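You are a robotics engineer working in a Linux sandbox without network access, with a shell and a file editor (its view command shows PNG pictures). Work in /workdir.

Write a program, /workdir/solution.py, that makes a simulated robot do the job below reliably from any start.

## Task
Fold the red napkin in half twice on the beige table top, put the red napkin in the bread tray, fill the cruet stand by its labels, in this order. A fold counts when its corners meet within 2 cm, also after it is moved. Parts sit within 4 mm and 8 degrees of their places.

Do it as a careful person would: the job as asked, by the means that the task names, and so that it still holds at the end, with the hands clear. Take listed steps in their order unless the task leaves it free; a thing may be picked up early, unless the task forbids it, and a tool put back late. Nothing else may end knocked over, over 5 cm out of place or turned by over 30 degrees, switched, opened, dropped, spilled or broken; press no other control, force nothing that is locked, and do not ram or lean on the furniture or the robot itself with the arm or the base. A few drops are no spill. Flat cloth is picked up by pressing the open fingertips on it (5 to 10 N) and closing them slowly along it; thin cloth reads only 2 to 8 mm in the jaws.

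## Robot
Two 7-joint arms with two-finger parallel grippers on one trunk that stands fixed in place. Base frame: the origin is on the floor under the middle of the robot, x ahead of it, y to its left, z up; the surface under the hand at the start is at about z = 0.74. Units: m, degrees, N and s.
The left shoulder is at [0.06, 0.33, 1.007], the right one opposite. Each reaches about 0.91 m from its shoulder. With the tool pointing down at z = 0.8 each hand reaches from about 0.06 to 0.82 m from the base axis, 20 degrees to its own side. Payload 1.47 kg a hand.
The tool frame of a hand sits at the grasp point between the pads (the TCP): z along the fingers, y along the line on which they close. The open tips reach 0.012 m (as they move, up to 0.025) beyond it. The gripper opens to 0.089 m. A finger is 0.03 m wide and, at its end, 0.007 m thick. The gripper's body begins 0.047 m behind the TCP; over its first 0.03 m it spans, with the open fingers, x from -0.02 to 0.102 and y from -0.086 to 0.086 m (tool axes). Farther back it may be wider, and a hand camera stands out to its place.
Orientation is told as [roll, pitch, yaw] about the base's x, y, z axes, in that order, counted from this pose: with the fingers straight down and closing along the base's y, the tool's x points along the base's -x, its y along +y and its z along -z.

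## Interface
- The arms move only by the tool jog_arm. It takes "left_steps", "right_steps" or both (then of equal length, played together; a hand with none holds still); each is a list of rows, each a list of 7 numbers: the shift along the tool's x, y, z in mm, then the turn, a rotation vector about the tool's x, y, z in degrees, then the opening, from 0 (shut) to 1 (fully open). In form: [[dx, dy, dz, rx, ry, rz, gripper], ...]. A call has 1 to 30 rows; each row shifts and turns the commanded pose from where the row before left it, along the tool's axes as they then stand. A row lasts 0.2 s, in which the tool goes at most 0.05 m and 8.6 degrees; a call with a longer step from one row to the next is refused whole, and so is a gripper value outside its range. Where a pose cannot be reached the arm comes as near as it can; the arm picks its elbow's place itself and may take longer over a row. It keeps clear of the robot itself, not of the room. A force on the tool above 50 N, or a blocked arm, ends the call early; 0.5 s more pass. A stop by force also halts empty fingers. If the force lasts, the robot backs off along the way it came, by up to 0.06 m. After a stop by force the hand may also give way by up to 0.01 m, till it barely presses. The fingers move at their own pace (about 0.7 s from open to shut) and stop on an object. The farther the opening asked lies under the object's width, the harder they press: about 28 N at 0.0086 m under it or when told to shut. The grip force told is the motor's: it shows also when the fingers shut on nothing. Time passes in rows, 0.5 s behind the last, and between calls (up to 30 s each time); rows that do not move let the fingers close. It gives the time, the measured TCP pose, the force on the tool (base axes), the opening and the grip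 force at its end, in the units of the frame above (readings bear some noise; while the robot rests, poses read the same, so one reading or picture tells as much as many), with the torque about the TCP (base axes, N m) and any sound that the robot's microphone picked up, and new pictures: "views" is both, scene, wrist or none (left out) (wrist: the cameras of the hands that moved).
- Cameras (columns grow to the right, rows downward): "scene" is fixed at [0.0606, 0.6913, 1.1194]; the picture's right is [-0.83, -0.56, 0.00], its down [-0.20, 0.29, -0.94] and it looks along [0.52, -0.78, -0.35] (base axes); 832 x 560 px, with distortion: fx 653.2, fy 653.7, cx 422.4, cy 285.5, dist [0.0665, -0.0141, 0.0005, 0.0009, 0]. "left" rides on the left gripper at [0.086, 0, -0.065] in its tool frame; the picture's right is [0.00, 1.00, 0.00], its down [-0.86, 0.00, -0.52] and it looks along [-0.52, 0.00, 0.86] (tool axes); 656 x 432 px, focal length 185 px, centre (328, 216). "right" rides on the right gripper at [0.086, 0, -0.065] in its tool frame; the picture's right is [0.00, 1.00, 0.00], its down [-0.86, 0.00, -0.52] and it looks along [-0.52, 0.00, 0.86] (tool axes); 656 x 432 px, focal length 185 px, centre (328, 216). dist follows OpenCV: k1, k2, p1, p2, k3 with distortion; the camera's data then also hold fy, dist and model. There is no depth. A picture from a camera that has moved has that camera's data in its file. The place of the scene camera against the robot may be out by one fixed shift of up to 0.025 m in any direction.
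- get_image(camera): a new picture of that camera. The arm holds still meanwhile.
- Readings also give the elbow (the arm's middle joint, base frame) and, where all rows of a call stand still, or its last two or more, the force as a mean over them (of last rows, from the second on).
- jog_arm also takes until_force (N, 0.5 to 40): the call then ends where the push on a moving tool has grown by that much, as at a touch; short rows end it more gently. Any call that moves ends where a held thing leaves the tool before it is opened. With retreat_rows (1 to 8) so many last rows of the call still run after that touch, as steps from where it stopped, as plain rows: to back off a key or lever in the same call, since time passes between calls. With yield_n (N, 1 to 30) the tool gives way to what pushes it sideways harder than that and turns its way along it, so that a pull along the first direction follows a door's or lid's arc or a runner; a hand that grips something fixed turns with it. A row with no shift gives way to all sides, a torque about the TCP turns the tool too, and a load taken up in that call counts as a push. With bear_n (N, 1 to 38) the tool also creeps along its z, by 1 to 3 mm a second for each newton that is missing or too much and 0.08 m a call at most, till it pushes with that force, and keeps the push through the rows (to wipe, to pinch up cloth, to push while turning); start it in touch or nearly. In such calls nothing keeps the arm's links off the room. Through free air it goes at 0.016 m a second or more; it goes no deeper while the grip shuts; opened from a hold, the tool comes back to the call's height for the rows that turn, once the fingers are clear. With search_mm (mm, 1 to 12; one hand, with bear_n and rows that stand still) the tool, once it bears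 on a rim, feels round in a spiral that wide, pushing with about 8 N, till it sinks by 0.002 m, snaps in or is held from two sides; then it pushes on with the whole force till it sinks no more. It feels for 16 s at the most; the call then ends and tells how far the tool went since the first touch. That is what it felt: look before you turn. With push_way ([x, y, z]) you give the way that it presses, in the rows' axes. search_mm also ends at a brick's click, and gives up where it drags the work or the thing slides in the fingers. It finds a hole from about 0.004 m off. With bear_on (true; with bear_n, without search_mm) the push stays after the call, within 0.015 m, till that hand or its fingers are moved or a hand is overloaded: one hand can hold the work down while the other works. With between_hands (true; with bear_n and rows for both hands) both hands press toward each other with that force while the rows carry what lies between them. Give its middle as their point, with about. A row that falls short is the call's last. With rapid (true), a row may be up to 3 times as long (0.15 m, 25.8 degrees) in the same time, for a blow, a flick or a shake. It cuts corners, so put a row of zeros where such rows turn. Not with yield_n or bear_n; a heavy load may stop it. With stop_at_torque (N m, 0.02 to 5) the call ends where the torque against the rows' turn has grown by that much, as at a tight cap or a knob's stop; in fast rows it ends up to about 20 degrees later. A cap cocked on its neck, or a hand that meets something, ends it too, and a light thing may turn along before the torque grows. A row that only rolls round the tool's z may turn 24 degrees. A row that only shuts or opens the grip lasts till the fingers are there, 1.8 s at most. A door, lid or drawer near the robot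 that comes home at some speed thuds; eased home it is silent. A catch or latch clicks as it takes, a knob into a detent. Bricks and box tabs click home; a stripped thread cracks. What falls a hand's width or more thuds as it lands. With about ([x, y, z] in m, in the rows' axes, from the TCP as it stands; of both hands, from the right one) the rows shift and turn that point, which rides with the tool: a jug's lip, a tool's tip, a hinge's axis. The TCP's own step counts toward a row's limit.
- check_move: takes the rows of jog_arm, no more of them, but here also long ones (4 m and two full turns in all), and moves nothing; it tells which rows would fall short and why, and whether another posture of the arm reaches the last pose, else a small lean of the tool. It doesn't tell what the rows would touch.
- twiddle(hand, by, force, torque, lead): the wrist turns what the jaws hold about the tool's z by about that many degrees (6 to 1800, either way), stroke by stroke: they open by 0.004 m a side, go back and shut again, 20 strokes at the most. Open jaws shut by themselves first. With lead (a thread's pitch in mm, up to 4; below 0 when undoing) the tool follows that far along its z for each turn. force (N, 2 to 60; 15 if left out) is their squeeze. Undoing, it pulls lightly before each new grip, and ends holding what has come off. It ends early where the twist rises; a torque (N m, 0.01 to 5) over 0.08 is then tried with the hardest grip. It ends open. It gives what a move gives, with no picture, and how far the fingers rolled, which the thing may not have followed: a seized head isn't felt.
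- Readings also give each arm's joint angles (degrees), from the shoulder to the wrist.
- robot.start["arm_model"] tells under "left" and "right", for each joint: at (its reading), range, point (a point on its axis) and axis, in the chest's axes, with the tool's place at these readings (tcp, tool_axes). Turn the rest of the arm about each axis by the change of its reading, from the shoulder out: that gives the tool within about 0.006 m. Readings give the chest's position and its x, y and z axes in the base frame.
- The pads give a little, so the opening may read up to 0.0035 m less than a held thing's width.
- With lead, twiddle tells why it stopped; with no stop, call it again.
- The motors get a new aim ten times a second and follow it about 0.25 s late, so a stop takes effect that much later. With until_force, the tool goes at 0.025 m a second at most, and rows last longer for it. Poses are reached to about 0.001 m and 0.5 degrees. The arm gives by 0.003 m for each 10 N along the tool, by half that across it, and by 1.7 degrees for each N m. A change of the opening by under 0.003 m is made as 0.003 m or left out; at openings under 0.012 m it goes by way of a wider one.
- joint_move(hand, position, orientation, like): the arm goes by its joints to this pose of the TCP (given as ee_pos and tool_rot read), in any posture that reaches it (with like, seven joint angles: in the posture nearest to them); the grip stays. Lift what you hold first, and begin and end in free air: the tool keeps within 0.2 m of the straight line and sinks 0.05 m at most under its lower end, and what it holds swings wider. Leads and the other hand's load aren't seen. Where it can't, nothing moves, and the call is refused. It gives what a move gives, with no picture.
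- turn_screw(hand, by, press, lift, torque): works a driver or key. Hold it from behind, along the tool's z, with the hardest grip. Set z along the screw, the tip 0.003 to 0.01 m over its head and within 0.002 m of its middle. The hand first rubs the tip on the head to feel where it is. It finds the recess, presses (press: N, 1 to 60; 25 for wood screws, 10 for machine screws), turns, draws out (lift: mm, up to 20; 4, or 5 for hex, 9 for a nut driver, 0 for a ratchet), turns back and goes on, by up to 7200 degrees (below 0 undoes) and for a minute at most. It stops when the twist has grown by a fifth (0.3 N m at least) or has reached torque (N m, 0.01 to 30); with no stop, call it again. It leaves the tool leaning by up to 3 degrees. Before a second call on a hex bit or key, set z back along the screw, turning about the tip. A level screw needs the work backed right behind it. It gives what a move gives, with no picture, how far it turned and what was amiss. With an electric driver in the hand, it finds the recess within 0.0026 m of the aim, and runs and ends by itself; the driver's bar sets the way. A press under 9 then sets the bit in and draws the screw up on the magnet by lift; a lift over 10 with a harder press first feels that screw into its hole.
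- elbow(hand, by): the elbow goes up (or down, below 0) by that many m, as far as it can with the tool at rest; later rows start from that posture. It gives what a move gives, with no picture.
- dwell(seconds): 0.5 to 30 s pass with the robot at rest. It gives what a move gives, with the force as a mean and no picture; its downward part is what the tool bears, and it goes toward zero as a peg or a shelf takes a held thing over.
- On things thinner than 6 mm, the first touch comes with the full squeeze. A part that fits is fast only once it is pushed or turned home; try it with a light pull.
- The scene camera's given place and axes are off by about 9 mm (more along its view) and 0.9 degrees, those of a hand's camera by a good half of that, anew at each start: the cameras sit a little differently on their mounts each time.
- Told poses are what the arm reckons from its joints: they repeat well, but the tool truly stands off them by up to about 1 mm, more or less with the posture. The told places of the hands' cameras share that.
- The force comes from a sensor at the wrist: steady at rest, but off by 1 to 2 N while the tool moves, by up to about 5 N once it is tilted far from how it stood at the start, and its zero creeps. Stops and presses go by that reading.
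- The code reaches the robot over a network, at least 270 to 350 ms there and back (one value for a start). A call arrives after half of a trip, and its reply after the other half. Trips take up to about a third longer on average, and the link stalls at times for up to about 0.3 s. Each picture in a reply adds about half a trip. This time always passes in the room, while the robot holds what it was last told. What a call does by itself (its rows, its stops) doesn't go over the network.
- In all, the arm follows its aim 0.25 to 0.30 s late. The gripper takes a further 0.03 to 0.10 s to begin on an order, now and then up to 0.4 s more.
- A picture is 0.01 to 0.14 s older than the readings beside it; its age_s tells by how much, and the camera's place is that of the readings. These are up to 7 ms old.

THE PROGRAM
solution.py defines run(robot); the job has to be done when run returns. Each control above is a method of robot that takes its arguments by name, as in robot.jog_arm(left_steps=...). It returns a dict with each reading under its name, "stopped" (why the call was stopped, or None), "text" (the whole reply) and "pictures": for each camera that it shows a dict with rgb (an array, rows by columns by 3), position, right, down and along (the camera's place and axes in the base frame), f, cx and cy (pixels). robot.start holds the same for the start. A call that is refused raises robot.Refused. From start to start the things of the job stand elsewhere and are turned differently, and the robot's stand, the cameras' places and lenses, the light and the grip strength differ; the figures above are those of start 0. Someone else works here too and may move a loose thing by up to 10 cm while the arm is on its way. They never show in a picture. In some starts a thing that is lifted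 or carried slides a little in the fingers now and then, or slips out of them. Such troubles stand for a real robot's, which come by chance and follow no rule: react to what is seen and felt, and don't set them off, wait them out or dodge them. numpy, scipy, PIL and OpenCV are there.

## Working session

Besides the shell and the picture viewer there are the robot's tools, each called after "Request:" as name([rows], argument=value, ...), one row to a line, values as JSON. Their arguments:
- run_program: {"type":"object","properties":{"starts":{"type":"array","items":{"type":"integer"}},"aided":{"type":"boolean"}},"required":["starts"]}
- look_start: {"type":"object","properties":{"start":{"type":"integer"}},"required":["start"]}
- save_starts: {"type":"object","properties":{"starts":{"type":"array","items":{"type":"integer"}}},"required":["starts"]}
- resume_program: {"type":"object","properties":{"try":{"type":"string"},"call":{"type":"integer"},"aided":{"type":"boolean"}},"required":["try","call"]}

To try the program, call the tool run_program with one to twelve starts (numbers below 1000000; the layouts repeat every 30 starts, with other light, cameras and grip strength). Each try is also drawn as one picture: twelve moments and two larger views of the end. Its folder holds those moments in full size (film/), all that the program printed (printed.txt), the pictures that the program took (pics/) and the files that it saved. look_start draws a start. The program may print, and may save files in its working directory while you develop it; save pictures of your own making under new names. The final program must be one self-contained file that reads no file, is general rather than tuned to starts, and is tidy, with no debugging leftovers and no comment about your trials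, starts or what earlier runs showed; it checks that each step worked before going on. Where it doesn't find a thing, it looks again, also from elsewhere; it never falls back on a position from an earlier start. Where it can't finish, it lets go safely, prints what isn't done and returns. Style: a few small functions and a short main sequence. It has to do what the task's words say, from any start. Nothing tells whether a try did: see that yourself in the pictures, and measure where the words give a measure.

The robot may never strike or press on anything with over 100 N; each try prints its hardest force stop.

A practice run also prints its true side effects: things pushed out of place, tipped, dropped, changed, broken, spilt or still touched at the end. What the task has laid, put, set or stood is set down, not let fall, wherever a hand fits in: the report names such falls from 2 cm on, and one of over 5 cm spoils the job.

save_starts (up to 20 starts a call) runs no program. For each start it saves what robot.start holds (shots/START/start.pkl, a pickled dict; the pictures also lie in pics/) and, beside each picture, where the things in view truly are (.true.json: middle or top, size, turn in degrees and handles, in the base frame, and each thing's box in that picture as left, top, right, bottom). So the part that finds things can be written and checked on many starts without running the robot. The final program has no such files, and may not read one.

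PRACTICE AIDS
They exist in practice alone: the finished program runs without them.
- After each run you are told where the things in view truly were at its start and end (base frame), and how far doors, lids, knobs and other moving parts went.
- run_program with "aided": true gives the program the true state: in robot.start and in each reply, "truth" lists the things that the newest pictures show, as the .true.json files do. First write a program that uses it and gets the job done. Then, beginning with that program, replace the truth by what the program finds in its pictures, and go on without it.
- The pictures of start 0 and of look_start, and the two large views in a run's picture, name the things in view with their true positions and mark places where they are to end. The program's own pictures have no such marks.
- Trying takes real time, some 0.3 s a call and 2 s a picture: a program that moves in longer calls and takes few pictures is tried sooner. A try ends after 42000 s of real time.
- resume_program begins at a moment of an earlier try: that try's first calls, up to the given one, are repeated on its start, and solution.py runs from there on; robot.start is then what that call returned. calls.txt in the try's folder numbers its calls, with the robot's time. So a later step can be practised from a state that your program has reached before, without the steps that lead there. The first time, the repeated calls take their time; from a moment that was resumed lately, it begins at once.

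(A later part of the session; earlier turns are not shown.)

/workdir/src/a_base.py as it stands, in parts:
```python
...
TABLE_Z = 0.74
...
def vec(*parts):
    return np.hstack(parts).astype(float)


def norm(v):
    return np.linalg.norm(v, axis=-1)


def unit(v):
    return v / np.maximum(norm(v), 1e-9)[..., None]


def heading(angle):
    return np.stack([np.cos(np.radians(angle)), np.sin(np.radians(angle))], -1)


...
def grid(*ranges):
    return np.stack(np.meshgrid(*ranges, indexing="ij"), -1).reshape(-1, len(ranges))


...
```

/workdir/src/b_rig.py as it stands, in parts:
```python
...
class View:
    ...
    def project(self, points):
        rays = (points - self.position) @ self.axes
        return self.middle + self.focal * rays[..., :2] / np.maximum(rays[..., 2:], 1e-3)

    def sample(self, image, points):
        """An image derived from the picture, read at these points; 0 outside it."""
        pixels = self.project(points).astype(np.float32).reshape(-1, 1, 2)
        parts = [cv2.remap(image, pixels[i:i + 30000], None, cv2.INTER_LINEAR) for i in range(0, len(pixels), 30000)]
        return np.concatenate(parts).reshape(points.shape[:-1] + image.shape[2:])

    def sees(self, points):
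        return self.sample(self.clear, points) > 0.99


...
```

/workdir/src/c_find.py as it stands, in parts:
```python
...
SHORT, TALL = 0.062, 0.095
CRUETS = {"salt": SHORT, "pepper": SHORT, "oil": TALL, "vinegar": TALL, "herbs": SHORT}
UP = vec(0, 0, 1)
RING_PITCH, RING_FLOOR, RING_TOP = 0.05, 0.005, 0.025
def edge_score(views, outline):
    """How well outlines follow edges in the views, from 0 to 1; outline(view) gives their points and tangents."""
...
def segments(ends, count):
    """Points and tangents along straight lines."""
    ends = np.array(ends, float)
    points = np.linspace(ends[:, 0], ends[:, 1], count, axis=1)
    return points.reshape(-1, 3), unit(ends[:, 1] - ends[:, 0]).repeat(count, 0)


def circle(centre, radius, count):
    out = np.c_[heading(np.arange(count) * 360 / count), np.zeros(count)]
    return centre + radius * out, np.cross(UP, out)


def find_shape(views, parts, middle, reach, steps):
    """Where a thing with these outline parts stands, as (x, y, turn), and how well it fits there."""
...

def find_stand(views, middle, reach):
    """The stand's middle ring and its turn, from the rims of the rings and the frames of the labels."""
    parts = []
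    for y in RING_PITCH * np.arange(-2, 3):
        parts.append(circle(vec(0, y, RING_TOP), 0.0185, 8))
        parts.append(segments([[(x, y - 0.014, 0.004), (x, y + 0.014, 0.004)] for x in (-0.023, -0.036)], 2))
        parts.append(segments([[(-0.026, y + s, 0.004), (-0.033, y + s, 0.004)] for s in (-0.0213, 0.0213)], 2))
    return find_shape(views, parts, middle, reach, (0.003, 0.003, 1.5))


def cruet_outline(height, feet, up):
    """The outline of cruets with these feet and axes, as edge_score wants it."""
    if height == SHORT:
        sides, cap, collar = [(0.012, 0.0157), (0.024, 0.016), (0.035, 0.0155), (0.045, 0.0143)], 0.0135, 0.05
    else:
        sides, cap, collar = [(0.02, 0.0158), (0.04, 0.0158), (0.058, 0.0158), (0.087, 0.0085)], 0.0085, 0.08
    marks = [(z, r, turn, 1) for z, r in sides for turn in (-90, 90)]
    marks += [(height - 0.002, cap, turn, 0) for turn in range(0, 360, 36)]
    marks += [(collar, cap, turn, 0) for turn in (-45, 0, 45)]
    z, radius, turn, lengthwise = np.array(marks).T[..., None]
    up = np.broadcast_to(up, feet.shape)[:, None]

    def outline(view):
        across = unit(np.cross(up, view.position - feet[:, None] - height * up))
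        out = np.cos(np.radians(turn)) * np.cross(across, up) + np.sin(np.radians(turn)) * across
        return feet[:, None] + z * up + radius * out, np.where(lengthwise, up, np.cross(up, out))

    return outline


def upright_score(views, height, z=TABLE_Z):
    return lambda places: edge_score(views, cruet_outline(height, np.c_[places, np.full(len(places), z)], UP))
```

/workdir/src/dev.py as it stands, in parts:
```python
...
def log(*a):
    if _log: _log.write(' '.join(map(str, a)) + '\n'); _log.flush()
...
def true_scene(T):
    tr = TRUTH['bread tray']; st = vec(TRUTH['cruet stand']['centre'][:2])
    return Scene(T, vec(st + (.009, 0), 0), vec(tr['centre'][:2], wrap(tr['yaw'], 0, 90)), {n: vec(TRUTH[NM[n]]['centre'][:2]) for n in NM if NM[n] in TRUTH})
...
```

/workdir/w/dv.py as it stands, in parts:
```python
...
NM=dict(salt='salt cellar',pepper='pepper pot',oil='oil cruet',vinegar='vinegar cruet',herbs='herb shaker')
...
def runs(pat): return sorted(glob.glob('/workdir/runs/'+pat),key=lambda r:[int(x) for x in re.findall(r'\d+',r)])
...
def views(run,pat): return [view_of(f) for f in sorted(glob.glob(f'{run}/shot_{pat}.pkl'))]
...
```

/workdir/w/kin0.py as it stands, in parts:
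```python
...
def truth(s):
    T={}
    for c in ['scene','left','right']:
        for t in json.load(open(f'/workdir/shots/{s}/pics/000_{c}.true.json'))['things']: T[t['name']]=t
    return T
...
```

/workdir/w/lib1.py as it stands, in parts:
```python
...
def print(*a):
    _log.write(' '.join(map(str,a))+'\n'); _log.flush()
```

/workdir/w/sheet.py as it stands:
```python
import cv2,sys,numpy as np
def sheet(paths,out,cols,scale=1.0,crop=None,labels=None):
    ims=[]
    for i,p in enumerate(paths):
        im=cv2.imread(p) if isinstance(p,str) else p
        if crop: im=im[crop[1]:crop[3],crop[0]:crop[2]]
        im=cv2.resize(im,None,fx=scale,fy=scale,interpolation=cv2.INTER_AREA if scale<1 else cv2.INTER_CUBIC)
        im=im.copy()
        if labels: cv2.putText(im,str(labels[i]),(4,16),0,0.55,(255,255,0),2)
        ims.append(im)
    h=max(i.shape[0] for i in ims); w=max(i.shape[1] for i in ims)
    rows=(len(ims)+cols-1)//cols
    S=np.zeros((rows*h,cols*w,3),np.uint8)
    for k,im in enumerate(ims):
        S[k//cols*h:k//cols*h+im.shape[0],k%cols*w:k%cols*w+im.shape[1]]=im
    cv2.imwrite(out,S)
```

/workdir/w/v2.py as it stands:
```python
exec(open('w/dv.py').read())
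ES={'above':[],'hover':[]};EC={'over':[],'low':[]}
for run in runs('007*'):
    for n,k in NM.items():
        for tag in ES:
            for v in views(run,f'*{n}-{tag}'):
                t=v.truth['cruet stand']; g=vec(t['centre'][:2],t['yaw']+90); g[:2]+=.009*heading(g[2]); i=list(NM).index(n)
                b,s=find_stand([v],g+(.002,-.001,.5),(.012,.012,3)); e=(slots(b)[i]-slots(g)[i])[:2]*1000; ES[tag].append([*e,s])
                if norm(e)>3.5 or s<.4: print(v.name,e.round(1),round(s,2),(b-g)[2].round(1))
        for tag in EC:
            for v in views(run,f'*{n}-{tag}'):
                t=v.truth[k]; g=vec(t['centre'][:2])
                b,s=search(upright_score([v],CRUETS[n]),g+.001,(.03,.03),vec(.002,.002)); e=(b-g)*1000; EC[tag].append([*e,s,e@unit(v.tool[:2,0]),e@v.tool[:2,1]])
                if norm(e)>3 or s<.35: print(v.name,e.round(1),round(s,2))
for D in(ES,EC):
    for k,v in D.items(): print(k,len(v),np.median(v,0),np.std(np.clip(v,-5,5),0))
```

View /workdir/w/a.jpg

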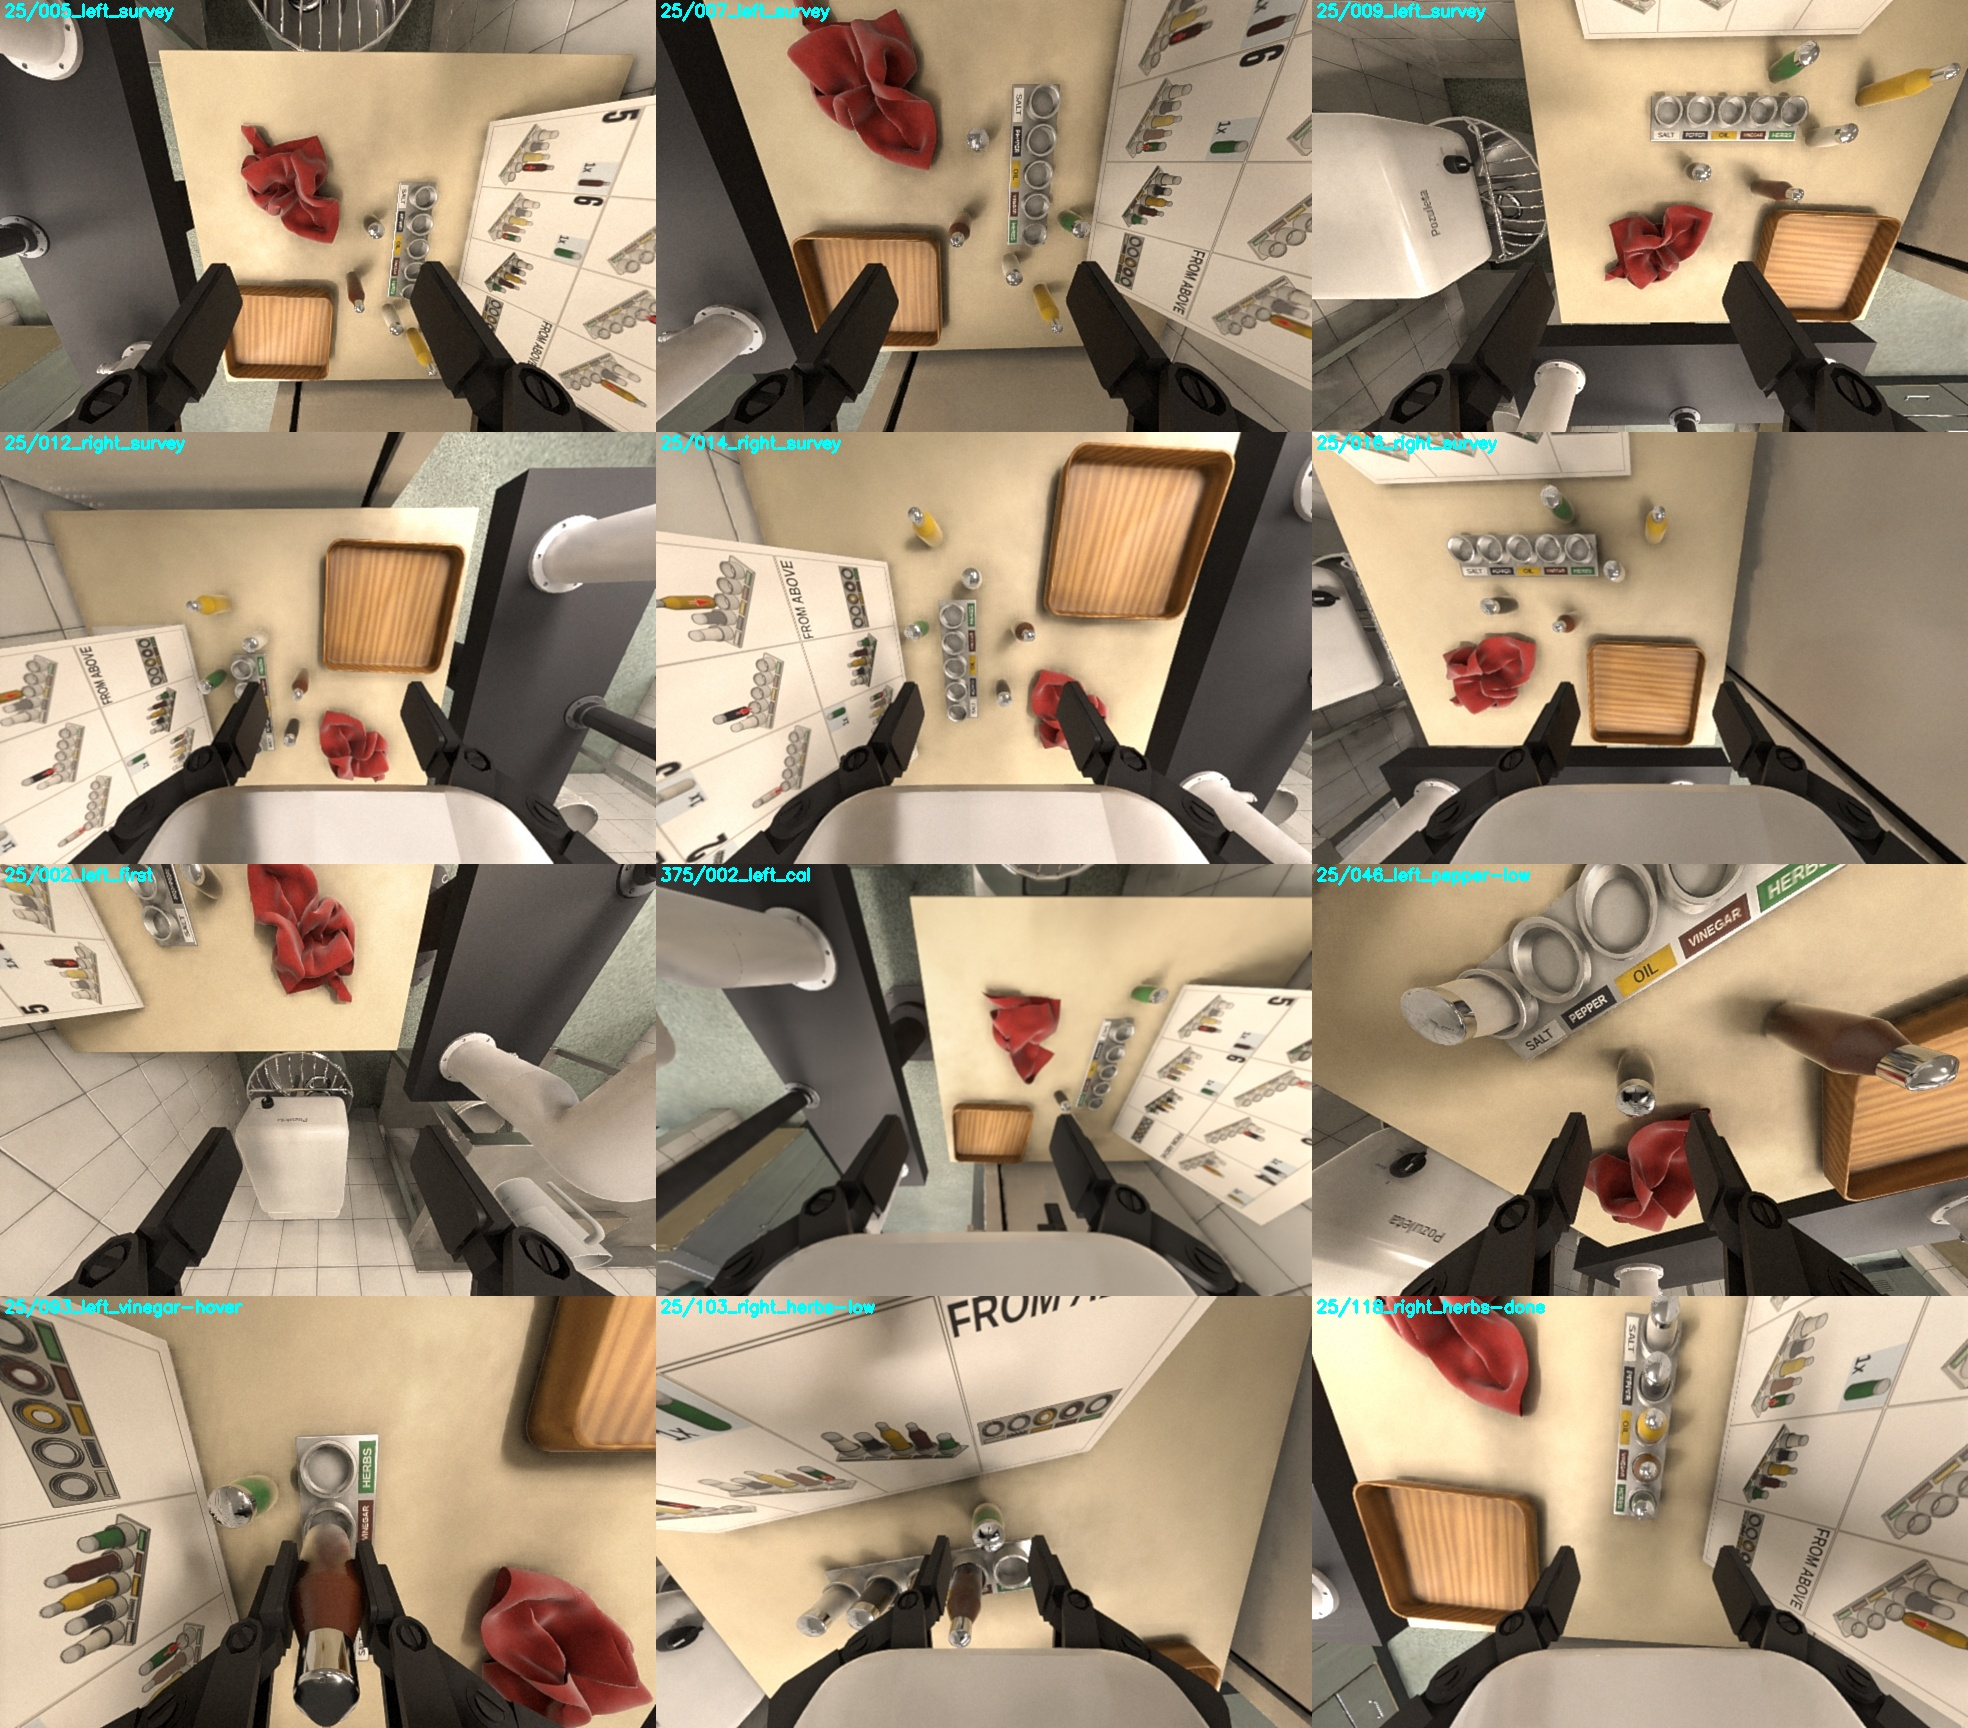

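```bash
cd /workdir; cat > w/v4.py <<'E'
exec(open('w/dv.py').read())
V=[v for run in runs('007*') for pat in ('*survey','*-over','*-low','*-done') for v in views(run,pat)]
pickle.dump(V,open('/tmp/V.pkl','wb')) if 0 else 0
ims=[]
R=np.arange(-.025,.025,.00025); Z=np.arange(.11,-.01,-.00025)
for n in NM:
    acc=0;cnt=0;col=0
    for v in V:
        t=v.truth.get(NM[n])
        if not t or t['tilt']>3 or not('survey' in v.name or n+'-over' in v.name or n+'-low' in v.name): continue
        foot=vec(t['centre'][:2],.74); d=v.position-foot
        if np.degrees(np.arctan2(norm(d[:2]),d[2]))<30: continue
        ac=unit(np.cross(UP,d)); P=foot+Z[:,None,None]*UP+R[None,:,None]*ac
        if v.sees(P).mean()<.95: continue
        im=v.sample(v.rgb,P); g=np.sqrt((np.gradient(np.log(im+20),axis=1)**2).sum(2)); acc=acc+g; col=col+im; cnt+=1
    ims.append(np.concatenate([(col/cnt)[...,::-1],np.repeat((acc/acc.max()*255)[...,None],3,2)],1).astype(np.uint8)); print(n,cnt)
    a=acc/cnt
    print('  r(z):',[(round(z*1000),round(float(np.mean([abs(R[:100][a[i,:100].argmax()]),abs(R[100:][a[i,100:].argmax()])]))*1000,1)) for i,z in enumerate(Z) if i%20==0 and 0<z<CRUETS[n]])
top=np.concatenate(ims,1)
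st=[]
for z in (.025,.004):
    acc=0;cnt=0
    for v in V:
        t=v.truth.get('cruet stand')
        if not t or 'survey' not in v.name: continue
        g=vec(t['centre'][:2],.74+z)+(.009,0,0); P=g+np.arange(.04,-.06,-.00025)[:,None,None]*vec(1,0,0)+np.arange(.14,-.14,-.00025)[None,:,None]*vec(0,1,0)
        if v.sees(P).mean()<.99: continue
        acc=acc+v.sample(v.rgb,P); cnt+=1
    im=(acc/cnt)[...,::-1].astype(np.uint8).copy(); st.append(im[:,:1000])
    for r in (.0185,.0225): cv2.circle(st[-1],(560,160),int(r*4000),(0,0,255),1)
cv2.imwrite('w/a.jpg',np.concatenate([top,np.concatenate(st,1)],0))
E
python3 w/v4.py
```

```text
salt 13
  r(z): [(60, 7.8), (55, 8.0), (50, 2.9), (45, 4.5), (40, 10.8), (35, 9.9), (30, 16.5), (25, 16.1), (20, 16.0), (15, 16.1), (10, 16.1), (5, 14.6)]
pepper 11
  r(z): [(60, 1.9), (55, 9.3), (50, 11.4), (45, 8.0), (40, 13.0), (35, 7.3), (30, 14.0), (25, 15.0), (20, 14.4), (15, 14.5), (10, 8.9), (5, 13.5)]
oil 7
  r(z): [(95, 1.6), (90, 1.3), (85, 3.5), (80, 2.9), (75, 2.0), (70, 4.0), (65, 14.6), (60, 15.0), (55, 15.0), (50, 14.4), (45, 14.5), (40, 14.6), (35, 14.0), (30, 13.8), (25, 14.8), (20, 12.5), (15, 14.3), (10, 13.6), (5, 13.6)]
vinegar 16
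  r(z): [(95, 1.3), (90, 4.4), (85, 5.6), (80, 6.3), (75, 4.3), (70, 9.5), (65, 13.9), (60, 14.9), (55, 14.6), (50, 16.0), (45, 14.9), (40, 13.8), (35, 14.0), (30, 12.5), (25, 11.9), (20, 11.3), (15, 11.9), (10, 12.5), (5, 12.9)]
herbs 11
  r(z): [(60, 4.8), (55, 0.9), (50, 6.8), (45, 7.9), (40, 11.9), (35, 13.6), (30, 14.9), (25, 14.8), (20, 14.6), (15, 15.0), (10, 15.1), (5, 14.1)]
```

View /workdir/w/a.jpg

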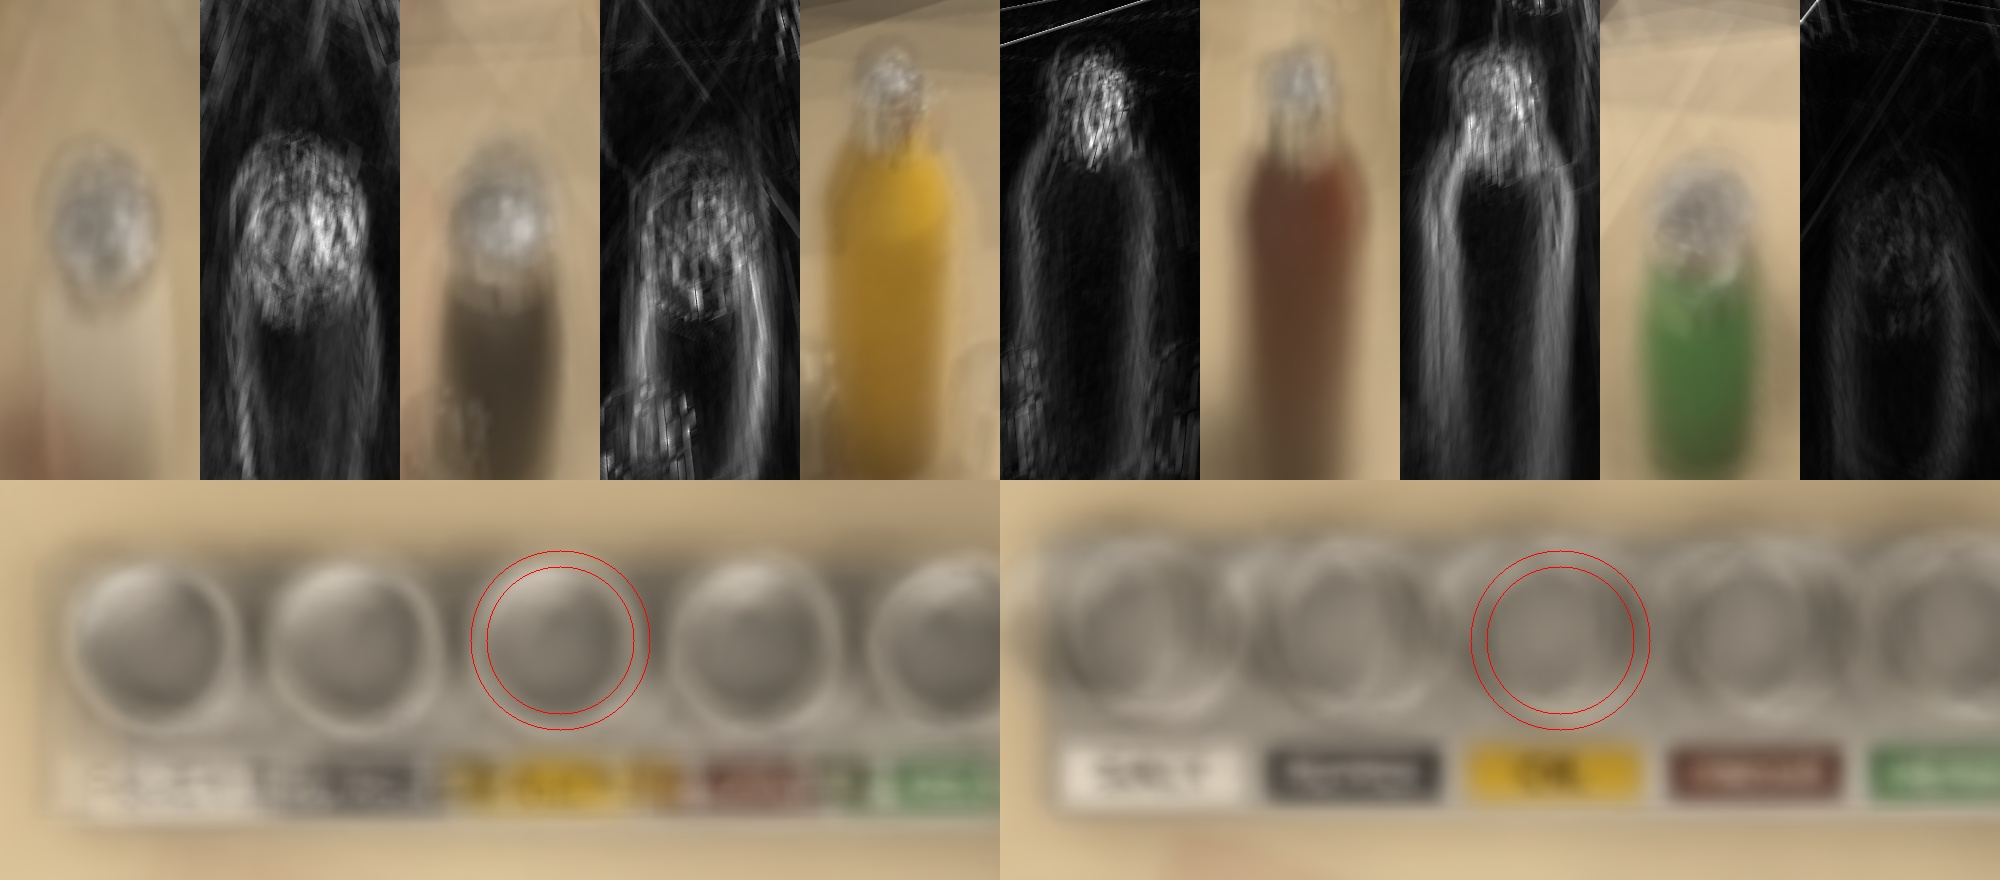

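```bash
cd /workdir; cat > w/v5.py <<'E'
exec(open('w/dv.py').read())
V=[v for run in runs('007*') for pat in ('*survey','*-over','*-low') for v in views(run,pat)]
M=np.array([[1/3,1,0],[1/3,-1,1],[1/3,0,-1]],np.float32)
D={}
for v in V:
    T=vec(v.truth['beige table top']['top'][:2]); P=np.c_[T+grid(np.arange(-.35,.12,.02),np.arange(-.35,.35,.02))]; P=np.c_[P,np.full(len(P),.74)]
    f=v.tones@M; ref=np.median(v.sample(f,P)[v.sees(P)],0); f=f-ref; D.setdefault('ref',[]).append(ref)
    D.setdefault('table',[]).extend(v.sample(f,P)[v.sees(P)][::20])
    for i,n in enumerate(NM):
        t=v.truth.get(NM[n])
        if t and t['tilt']<3 and ('survey' in v.name or n+'-' in v.name):
            foot=vec(t['centre'][:2],.74); d=v.position-foot; ang=np.degrees(np.arctan2(norm(d[:2]),d[2]-.05)); tow=unit(d*(1,1,0))
            zs=(.02,.028,.036) if CRUETS[n]==SHORT else (.045,.055,.065)
            P=np.array([foot+z*UP+.014*tow for z in zs]); C=np.array([foot+(CRUETS[n]-.002)*UP+.004*vec(heading(a),0) for a in range(0,360,60)])
            if v.sees(P).all() and v.sees(C).all():
                D.setdefault((n,min(int(ang//12),3)),[]).append(v.sample(f,P).mean(0)); D.setdefault('cap',[]).append(v.sample(f,C).mean(0))
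        s=v.truth['cruet stand']; P=np.array([vec(s['centre'][:2],.744)+(.009-.0335,.1-.05*i+y,0) for y in np.arange(-.017,.018,.002)])
        if 'survey' in v.name and v.sees(P).all(): D.setdefault('L'+n,[]).append(np.median(v.sample(f,P),0))
for k in sorted(D,key=str): a=np.array(D[k]); print(k,len(a),np.median(a,0).round(2),((np.percentile(a,84,axis=0)-np.percentile(a,16,axis=0))/2).round(2))
E
python3 w/v5.py
```

```text
('herbs', 0) 16 [-0.22 -0.06  0.04] [0.18 0.02 0.05]
('herbs', 1) 20 [-0.46 -0.13  0.13] [0.18 0.06 0.04]
('herbs', 2) 19 [-0.62 -0.26  0.22] [0.1  0.08 0.05]
('herbs', 3) 16 [-0.6  -0.37  0.26] [0.13 0.04 0.02]
('oil', 0) 17 [-0.44  0.1   0.39] [0.12 0.02 0.15]
('oil', 1) 27 [-0.34  0.1   0.43] [0.13 0.02 0.15]
('oil', 2) 10 [-0.29  0.11  0.62] [0.08 0.01 0.06]
('oil', 3) 8 [-0.52  0.13  0.62] [0.04 0.01 0.05]
('pepper', 0) 15 [-0.26  0.   -0.01] [0.09 0.03 0.05]
('pepper', 1) 26 [-0.45  0.01  0.01] [0.16 0.   0.01]
('pepper', 2) 24 [-0.78  0.   -0.02] [0.15 0.01 0.02]
('pepper', 3) 15 [-0.92  0.   -0.02] [0.13 0.   0.01]
('salt', 0) 10 [nan nan nan] [nan nan nan]
('salt', 1) 32 [-0.06 -0.01 -0.02] [0.14 0.01 0.03]
('salt', 2) 28 [-0.06 -0.02 -0.05] [0.18 0.02 0.03]
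('salt', 3) 15 [-0.17 -0.01 -0.03] [0.09 0.02 0.03]
('vinegar', 0) 21 [-0.64  0.13  0.06] [0.17 0.07 0.04]
('vinegar', 1) 26 [-0.61  0.14  0.04] [0.13 0.03 0.03]
('vinegar', 2) 17 [-0.65  0.19  0.06] [0.1  0.05 0.03]
('vinegar', 3) 14 [-0.85  0.19  0.03] [0.03 0.01 0.01]
Lherbs 67 [-0.18 -0.22  0.02] [0.12 0.02 0.03]
Loil 67 [-0.38  0.1   0.78] [0.08 0.01 0.14]
Lpepper 67 [-0.34 -0.05 -0.14] [0.19 0.01 0.01]
Lsalt 61 [ 0.01 -0.05 -0.12] [0.07 0.   0.01]
Lvinegar 69 [-0.33  0.09 -0.07] [0.14 0.03 0.01]
cap 376 [nan nan nan] [nan nan nan]
ref 196 [nan nan nan] [nan nan nan]
table 4038 [-0.  0. -0.] [0.3  0.09 0.07]
numpy/_core/fromnumeric.py:3860: RuntimeWarning: Mean of empty slice.
  return _methods._mean(a, axis=axis, dtype=dtype,
numpy/_core/_methods.py:136: RuntimeWarning: invalid value encountered in divide
  ret = um.true_divide(
```

```bash
cd /workdir; python3 - <<'E'
import re
s=open('src/c_find.py').read()
i=s.index('def find_stand')
s=s[:i]+'''def find_stand(views, middle, reach):
    """The stand's middle ring and its turn, from the rims of the rings and the frames of the labels."""
    parts = []
    for y in RING_PITCH * np.arange(-2, 3):
        parts.append(circle(vec(0, y, RING_TOP), 0.0185, 8))
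        parts.append(segments([[(x, y - 0.014, 0.004), (x, y + 0.014, 0.004)] for x in (-0.0265, -0.0405)], 2))
        parts.append(segments([[(-0.03, y + s, 0.004), (-0.037, y + s, 0.004)] for s in (-0.022, 0.022)], 2))
    return find_shape(views, parts, middle, reach, (0.003, 0.003, 1.5))


def cruet_outline(height, feet, up):
    """The outline of cruets with these feet and axes, as edge_score wants it."""
    if height == SHORT:
        sides, cap, collar = [(0.012, 0.0155), (0.024, 0.0155), (0.035, 0.015), (0.045, 0.014)], 0.0125, 0.05
    else:
        sides, cap, collar = [(0.02, 0.015), (0.04, 0.015), (0.058, 0.0155), (0.087, 0.0085)], 0.0085, 0.08
    marks = [(z, r, turn, 1) for z, r in sides for turn in (-90, 90)]
    marks += [(height - 0.002, cap, turn, 0) for turn in range(0, 360, 36)]
    marks += [(collar, cap, turn, 0) for turn in (-45, 0, 45)]
    z, radius, turn, lengthwise = np.array(marks).T[..., None]
    up = np.broadcast_to(up, feet.shape)[:, None]

    def outline(view):
        across = unit(np.cross(up, view.position - feet[:, None] - height * up))
        out = np.cos(np.radians(turn)) * np.cross(across, up) + np.sin(np.radians(turn)) * across
        return feet[:, None] + z * up + radius * out, np.where(lengthwise, up, np.cross(up, out))

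    return outline


def upright_score(views, height, z=TABLE_Z):
    return lambda places: edge_score(views, cruet_outline(height, np.c_[places, np.full(len(places), z)], UP))
'''
open('src/c_find.py','w').write(s)
E
python3 w/v2.py
```

```text
0_028_right_salt-above [13.6 13.5] 0.04 0.1
0_030_right_salt-hover [10.7 11.9] 0.03 2.6
0_019_right_salt-over [3.3 1.3] 0.59
0_021_right_salt-low [4.  0.2] 0.65
0_038_left_pepper-over [ 9.5 -5.5] 0.52
0_040_left_pepper-low [14.8 -5.6] 0.41
0_095_right_herbs-low [1.2 3.7] 0.54
1_029_left_salt-above [2.2 4.5] 0.72 0.1
1_022_left_salt-low [ 3.2 -1. ] 0.48
1_048_left_pepper-above [2.4 3.9] 0.75 -0.1
1_033_left_pepper-over [ 3.2 -1. ] 0.55
1_039_left_pepper-over [4.5 2. ] 0.5
1_035_left_pepper-low [ 27.8 -31.5] 0.07
1_063_right_oil-hover [-2.2  1.5] 0.31 -0.3
1_080_left_vinegar-above [ 4.6 -2.4] 0.3 -3.0
1_082_left_vinegar-hover [ 1.7 -1. ] 0.27 -1.2
1_098_left_herbs-above [ 3.7 -0.9] 0.1 -2.6
1_100_left_herbs-hover [ 1.9 -5.2] 0.07 -1.8
5_033_right_salt-above [2.3 3. ] 0.05 0.3
5_035_right_salt-hover [7.5 6.6] 0.03 0.7
5_019_right_salt-over [ 4.8 -4.8] 0.55
5_021_right_salt-low [-13.8  -2. ] 0.57
5_051_right_pepper-above [0.5 2.7] 0.09 0.6
5_053_right_pepper-hover [1.3 2.7] 0.11 2.0
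5_042_right_pepper-over [ 4.4 -2.4] 0.43
5_044_right_pepper-low [4.7 1.5] 0.56
5_070_right_oil-above [-1.   2.4] 0.26 -1.4
5_072_right_oil-hover [-1.3  0.9] 0.32 -1.7
5_100_right_herbs-low [-4.6 -1.3] 0.51
10_028_right_salt-above [11.8  9.2] 0.06 1.1
10_030_right_salt-hover [2.7 3. ] 0.03 -3.2
10_019_right_salt-over [ 7.2 -2.3] 0.54
10_021_right_salt-low [ 8.3 -6. ] 0.5
12_049_left_pepper-above [ 1.9 -3.6] 0.45 -1.1
12_040_left_pepper-over [-24.2  -7.5] 0.49
12_042_left_pepper-low [ 2.4 -2. ] 0.45
12_068_right_oil-above [0.  1.7] 0.29 3.0
12_070_right_oil-hover [2.9 1.7] 0.24 2.8
12_086_right_vinegar-above [-4.4  1.6] 0.46 -0.5
12_088_right_vinegar-hover [-1.2  2.3] 0.38 -0.2
12_104_right_herbs-above [-3.4  4.3] 0.43 0.9
12_106_right_herbs-hover [-3.7  1.3] 0.45 -1.5
17_042_left_pepper-over [ 1.8 -4.3] 0.44
17_070_left_oil-above [0.2 0.5] 0.3 -0.7
17_072_left_oil-hover [-1.8  0.8] 0.33 0.5
17_063_left_oil-low [-2.  -5.5] 0.46
17_092_right_vinegar-hover [-0.3  3.5] 0.38 0.4
17_109_left_herbs-above [  9.9 -15.9] 0.01 2.3
17_111_left_herbs-hover [  9.8 -13.4] 0.01 4.5
17_102_left_herbs-low [ 2.7 -2.2] 0.58
19_028_right_salt-above [-0.9  1.9] 0.2 3.0
19_030_right_salt-hover [ 9.3 10.3] 0.06 4.2
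19_021_right_salt-low [-6.7 -6.7] 0.45
19_039_left_pepper-over [ 6.7 -5. ] 0.4
19_041_left_pepper-low [ 9.3 -8. ] 0.43
19_070_right_oil-hover [-0.3  1.5] 0.39 1.8
19_088_right_vinegar-hover [ 0.7 -0.2] 0.33 -0.3
19_096_right_herbs-over [25.2 17.8] 0.49
20_021_right_salt-over [12.5  5. ] 0.44
20_027_right_salt-over [11.3  5.3] 0.48
20_029_right_salt-low [5.  2.2] 0.49
20_034_left_pepper-over [ 5.5 -8. ] 0.48
20_083_left_vinegar-hover [-0.5  0.5] 0.35 0.1
20_100_left_herbs-above [-1.2  0.1] 0.38 -0.1
20_102_left_herbs-hover [-1.7 -0.8] 0.18 -3.4
22_031_left_salt-above [3.  2.3] 0.59 -0.3
22_024_left_salt-low [ 9.5 -5.5] 0.48
22_041_left_pepper-over [3.5 1. ] 0.53
22_043_left_pepper-low [3.  0.7] 0.65
22_089_left_vinegar-above [-0.4  1.3] 0.3 1.0
22_091_left_vinegar-hover [1.4 0.2] 0.25 -0.8
22_109_left_herbs-above [ 16.5 -13. ] 0.01 -1.0
22_111_left_herbs-hover [16.8 -6.4] 0.02 4.6
22_100_left_herbs-over [4.3 1.5] 0.57
22_102_left_herbs-low [ 5.3 -0.8] 0.59
25_033_right_salt-above [3.6 5. ] 0.23 1.5
25_035_right_salt-hover [15.4 11.7] 0.07 0.5
25_019_right_salt-over [0.5 8.8] 0.49
25_021_right_salt-low [28.3 25. ] 0.31
25_044_left_pepper-over [3.  0.8] 0.44
25_072_right_oil-above [1.5 3.5] 0.56 0.5
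25_074_right_oil-hover [2.8 2.3] 0.41 1.8
25_063_right_oil-over [3.2 1. ] 0.51
25_093_left_vinegar-hover [ 0.3 -1.4] 0.29 -1.6
25_112_right_herbs-hover [1.4 3.5] 0.53 0.5
25_101_right_herbs-over [3.5 1.8] 0.45
26_028_right_salt-above [10.2 11.1] 0.07 -0.2
26_030_right_salt-hover [3.1 3.4] 0.04 -2.2
26_019_right_salt-over [ 7.7 -3. ] 0.57
26_048_left_pepper-above [ 3.9 -0.4] 0.48 -0.5
26_039_left_pepper-over [7.7 0.5] 0.48
26_041_left_pepper-low [7. 0.] 0.55
26_067_right_oil-above [-1.   3.8] 0.4 0.3
26_069_right_oil-hover [-0.7  2.4] 0.38 0.1
26_086_right_vinegar-above [-0.9  4.3] 0.65 -0.2
26_104_right_herbs-above [-2.1  5. ] 0.65 -0.4
26_106_right_herbs-hover [-2.3  4. ] 0.56 -0.3
26_095_right_herbs-over [12.8  5.8] 0.35
27_033_left_salt-hover [5.3 2. ] 0.51 -0.6
27_024_left_salt-low [ 5.2 -2. ] 0.49
27_050_right_pepper-above [ 5.6 -0.6] 0.17 2.4
27_052_right_pepper-hover [1.2 1.8] 0.15 4.8
27_043_right_pepper-low [ 5.2 -8. ] 0.47
27_063_left_oil-low [ 3.  -0.8] 0.5
27_092_right_vinegar-hover [-2.6  0.5] 0.36 -1.0
27_100_right_herbs-over [2.8 2.2] 0.4
above 55 [0.317 1.253 0.475] [2.502 2.417 0.217]
hover 53 [-0.25   0.5    0.402] [2.405 2.28  0.195]
over 62 [ 1.75   0.5    0.53   1.468 -0.955] [2.17  2.377 0.074 2.117 1.704]
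low 62 [ 1.2    0.     0.533  1.465 -0.62 ] [2.377 2.184 0.092 2.182 1.629]
```

```bash
cd /workdir; cat > w/v6.py <<'E'
exec(open('w/dv.py').read())
ims=[];lab=[]
for n in sys.argv[1].split(','):
  for run in runs('007*'):
    for v in views(run,f'*{n}-low')[-1:]:
        g=vec(v.truth[NM[n]]['centre'][:2],.74); P,_=cruet_outline(CRUETS[n],g[None],UP)(v); c=v.project(g+.04*UP)
        A=np.array([[5,0,160-5*c[0]],[0,5,200-5*c[1]]]); im=cv2.warpAffine(v.rgb,A,(320,400),flags=cv2.INTER_CUBIC)[...,::-1].clip(0,255).astype(np.uint8).copy()
        for p in v.project(P[0]): cv2.circle(im,tuple((A@[*p,1]).astype(int)),2,(0,0,255),-1)
        ims.append(im); lab.append(v.name[:12])
sheet(ims,'w/a.jpg',8,.78,labels=lab)
E
python3 w/v6.py salt,pepper,oil
```

```text
(no output)
```

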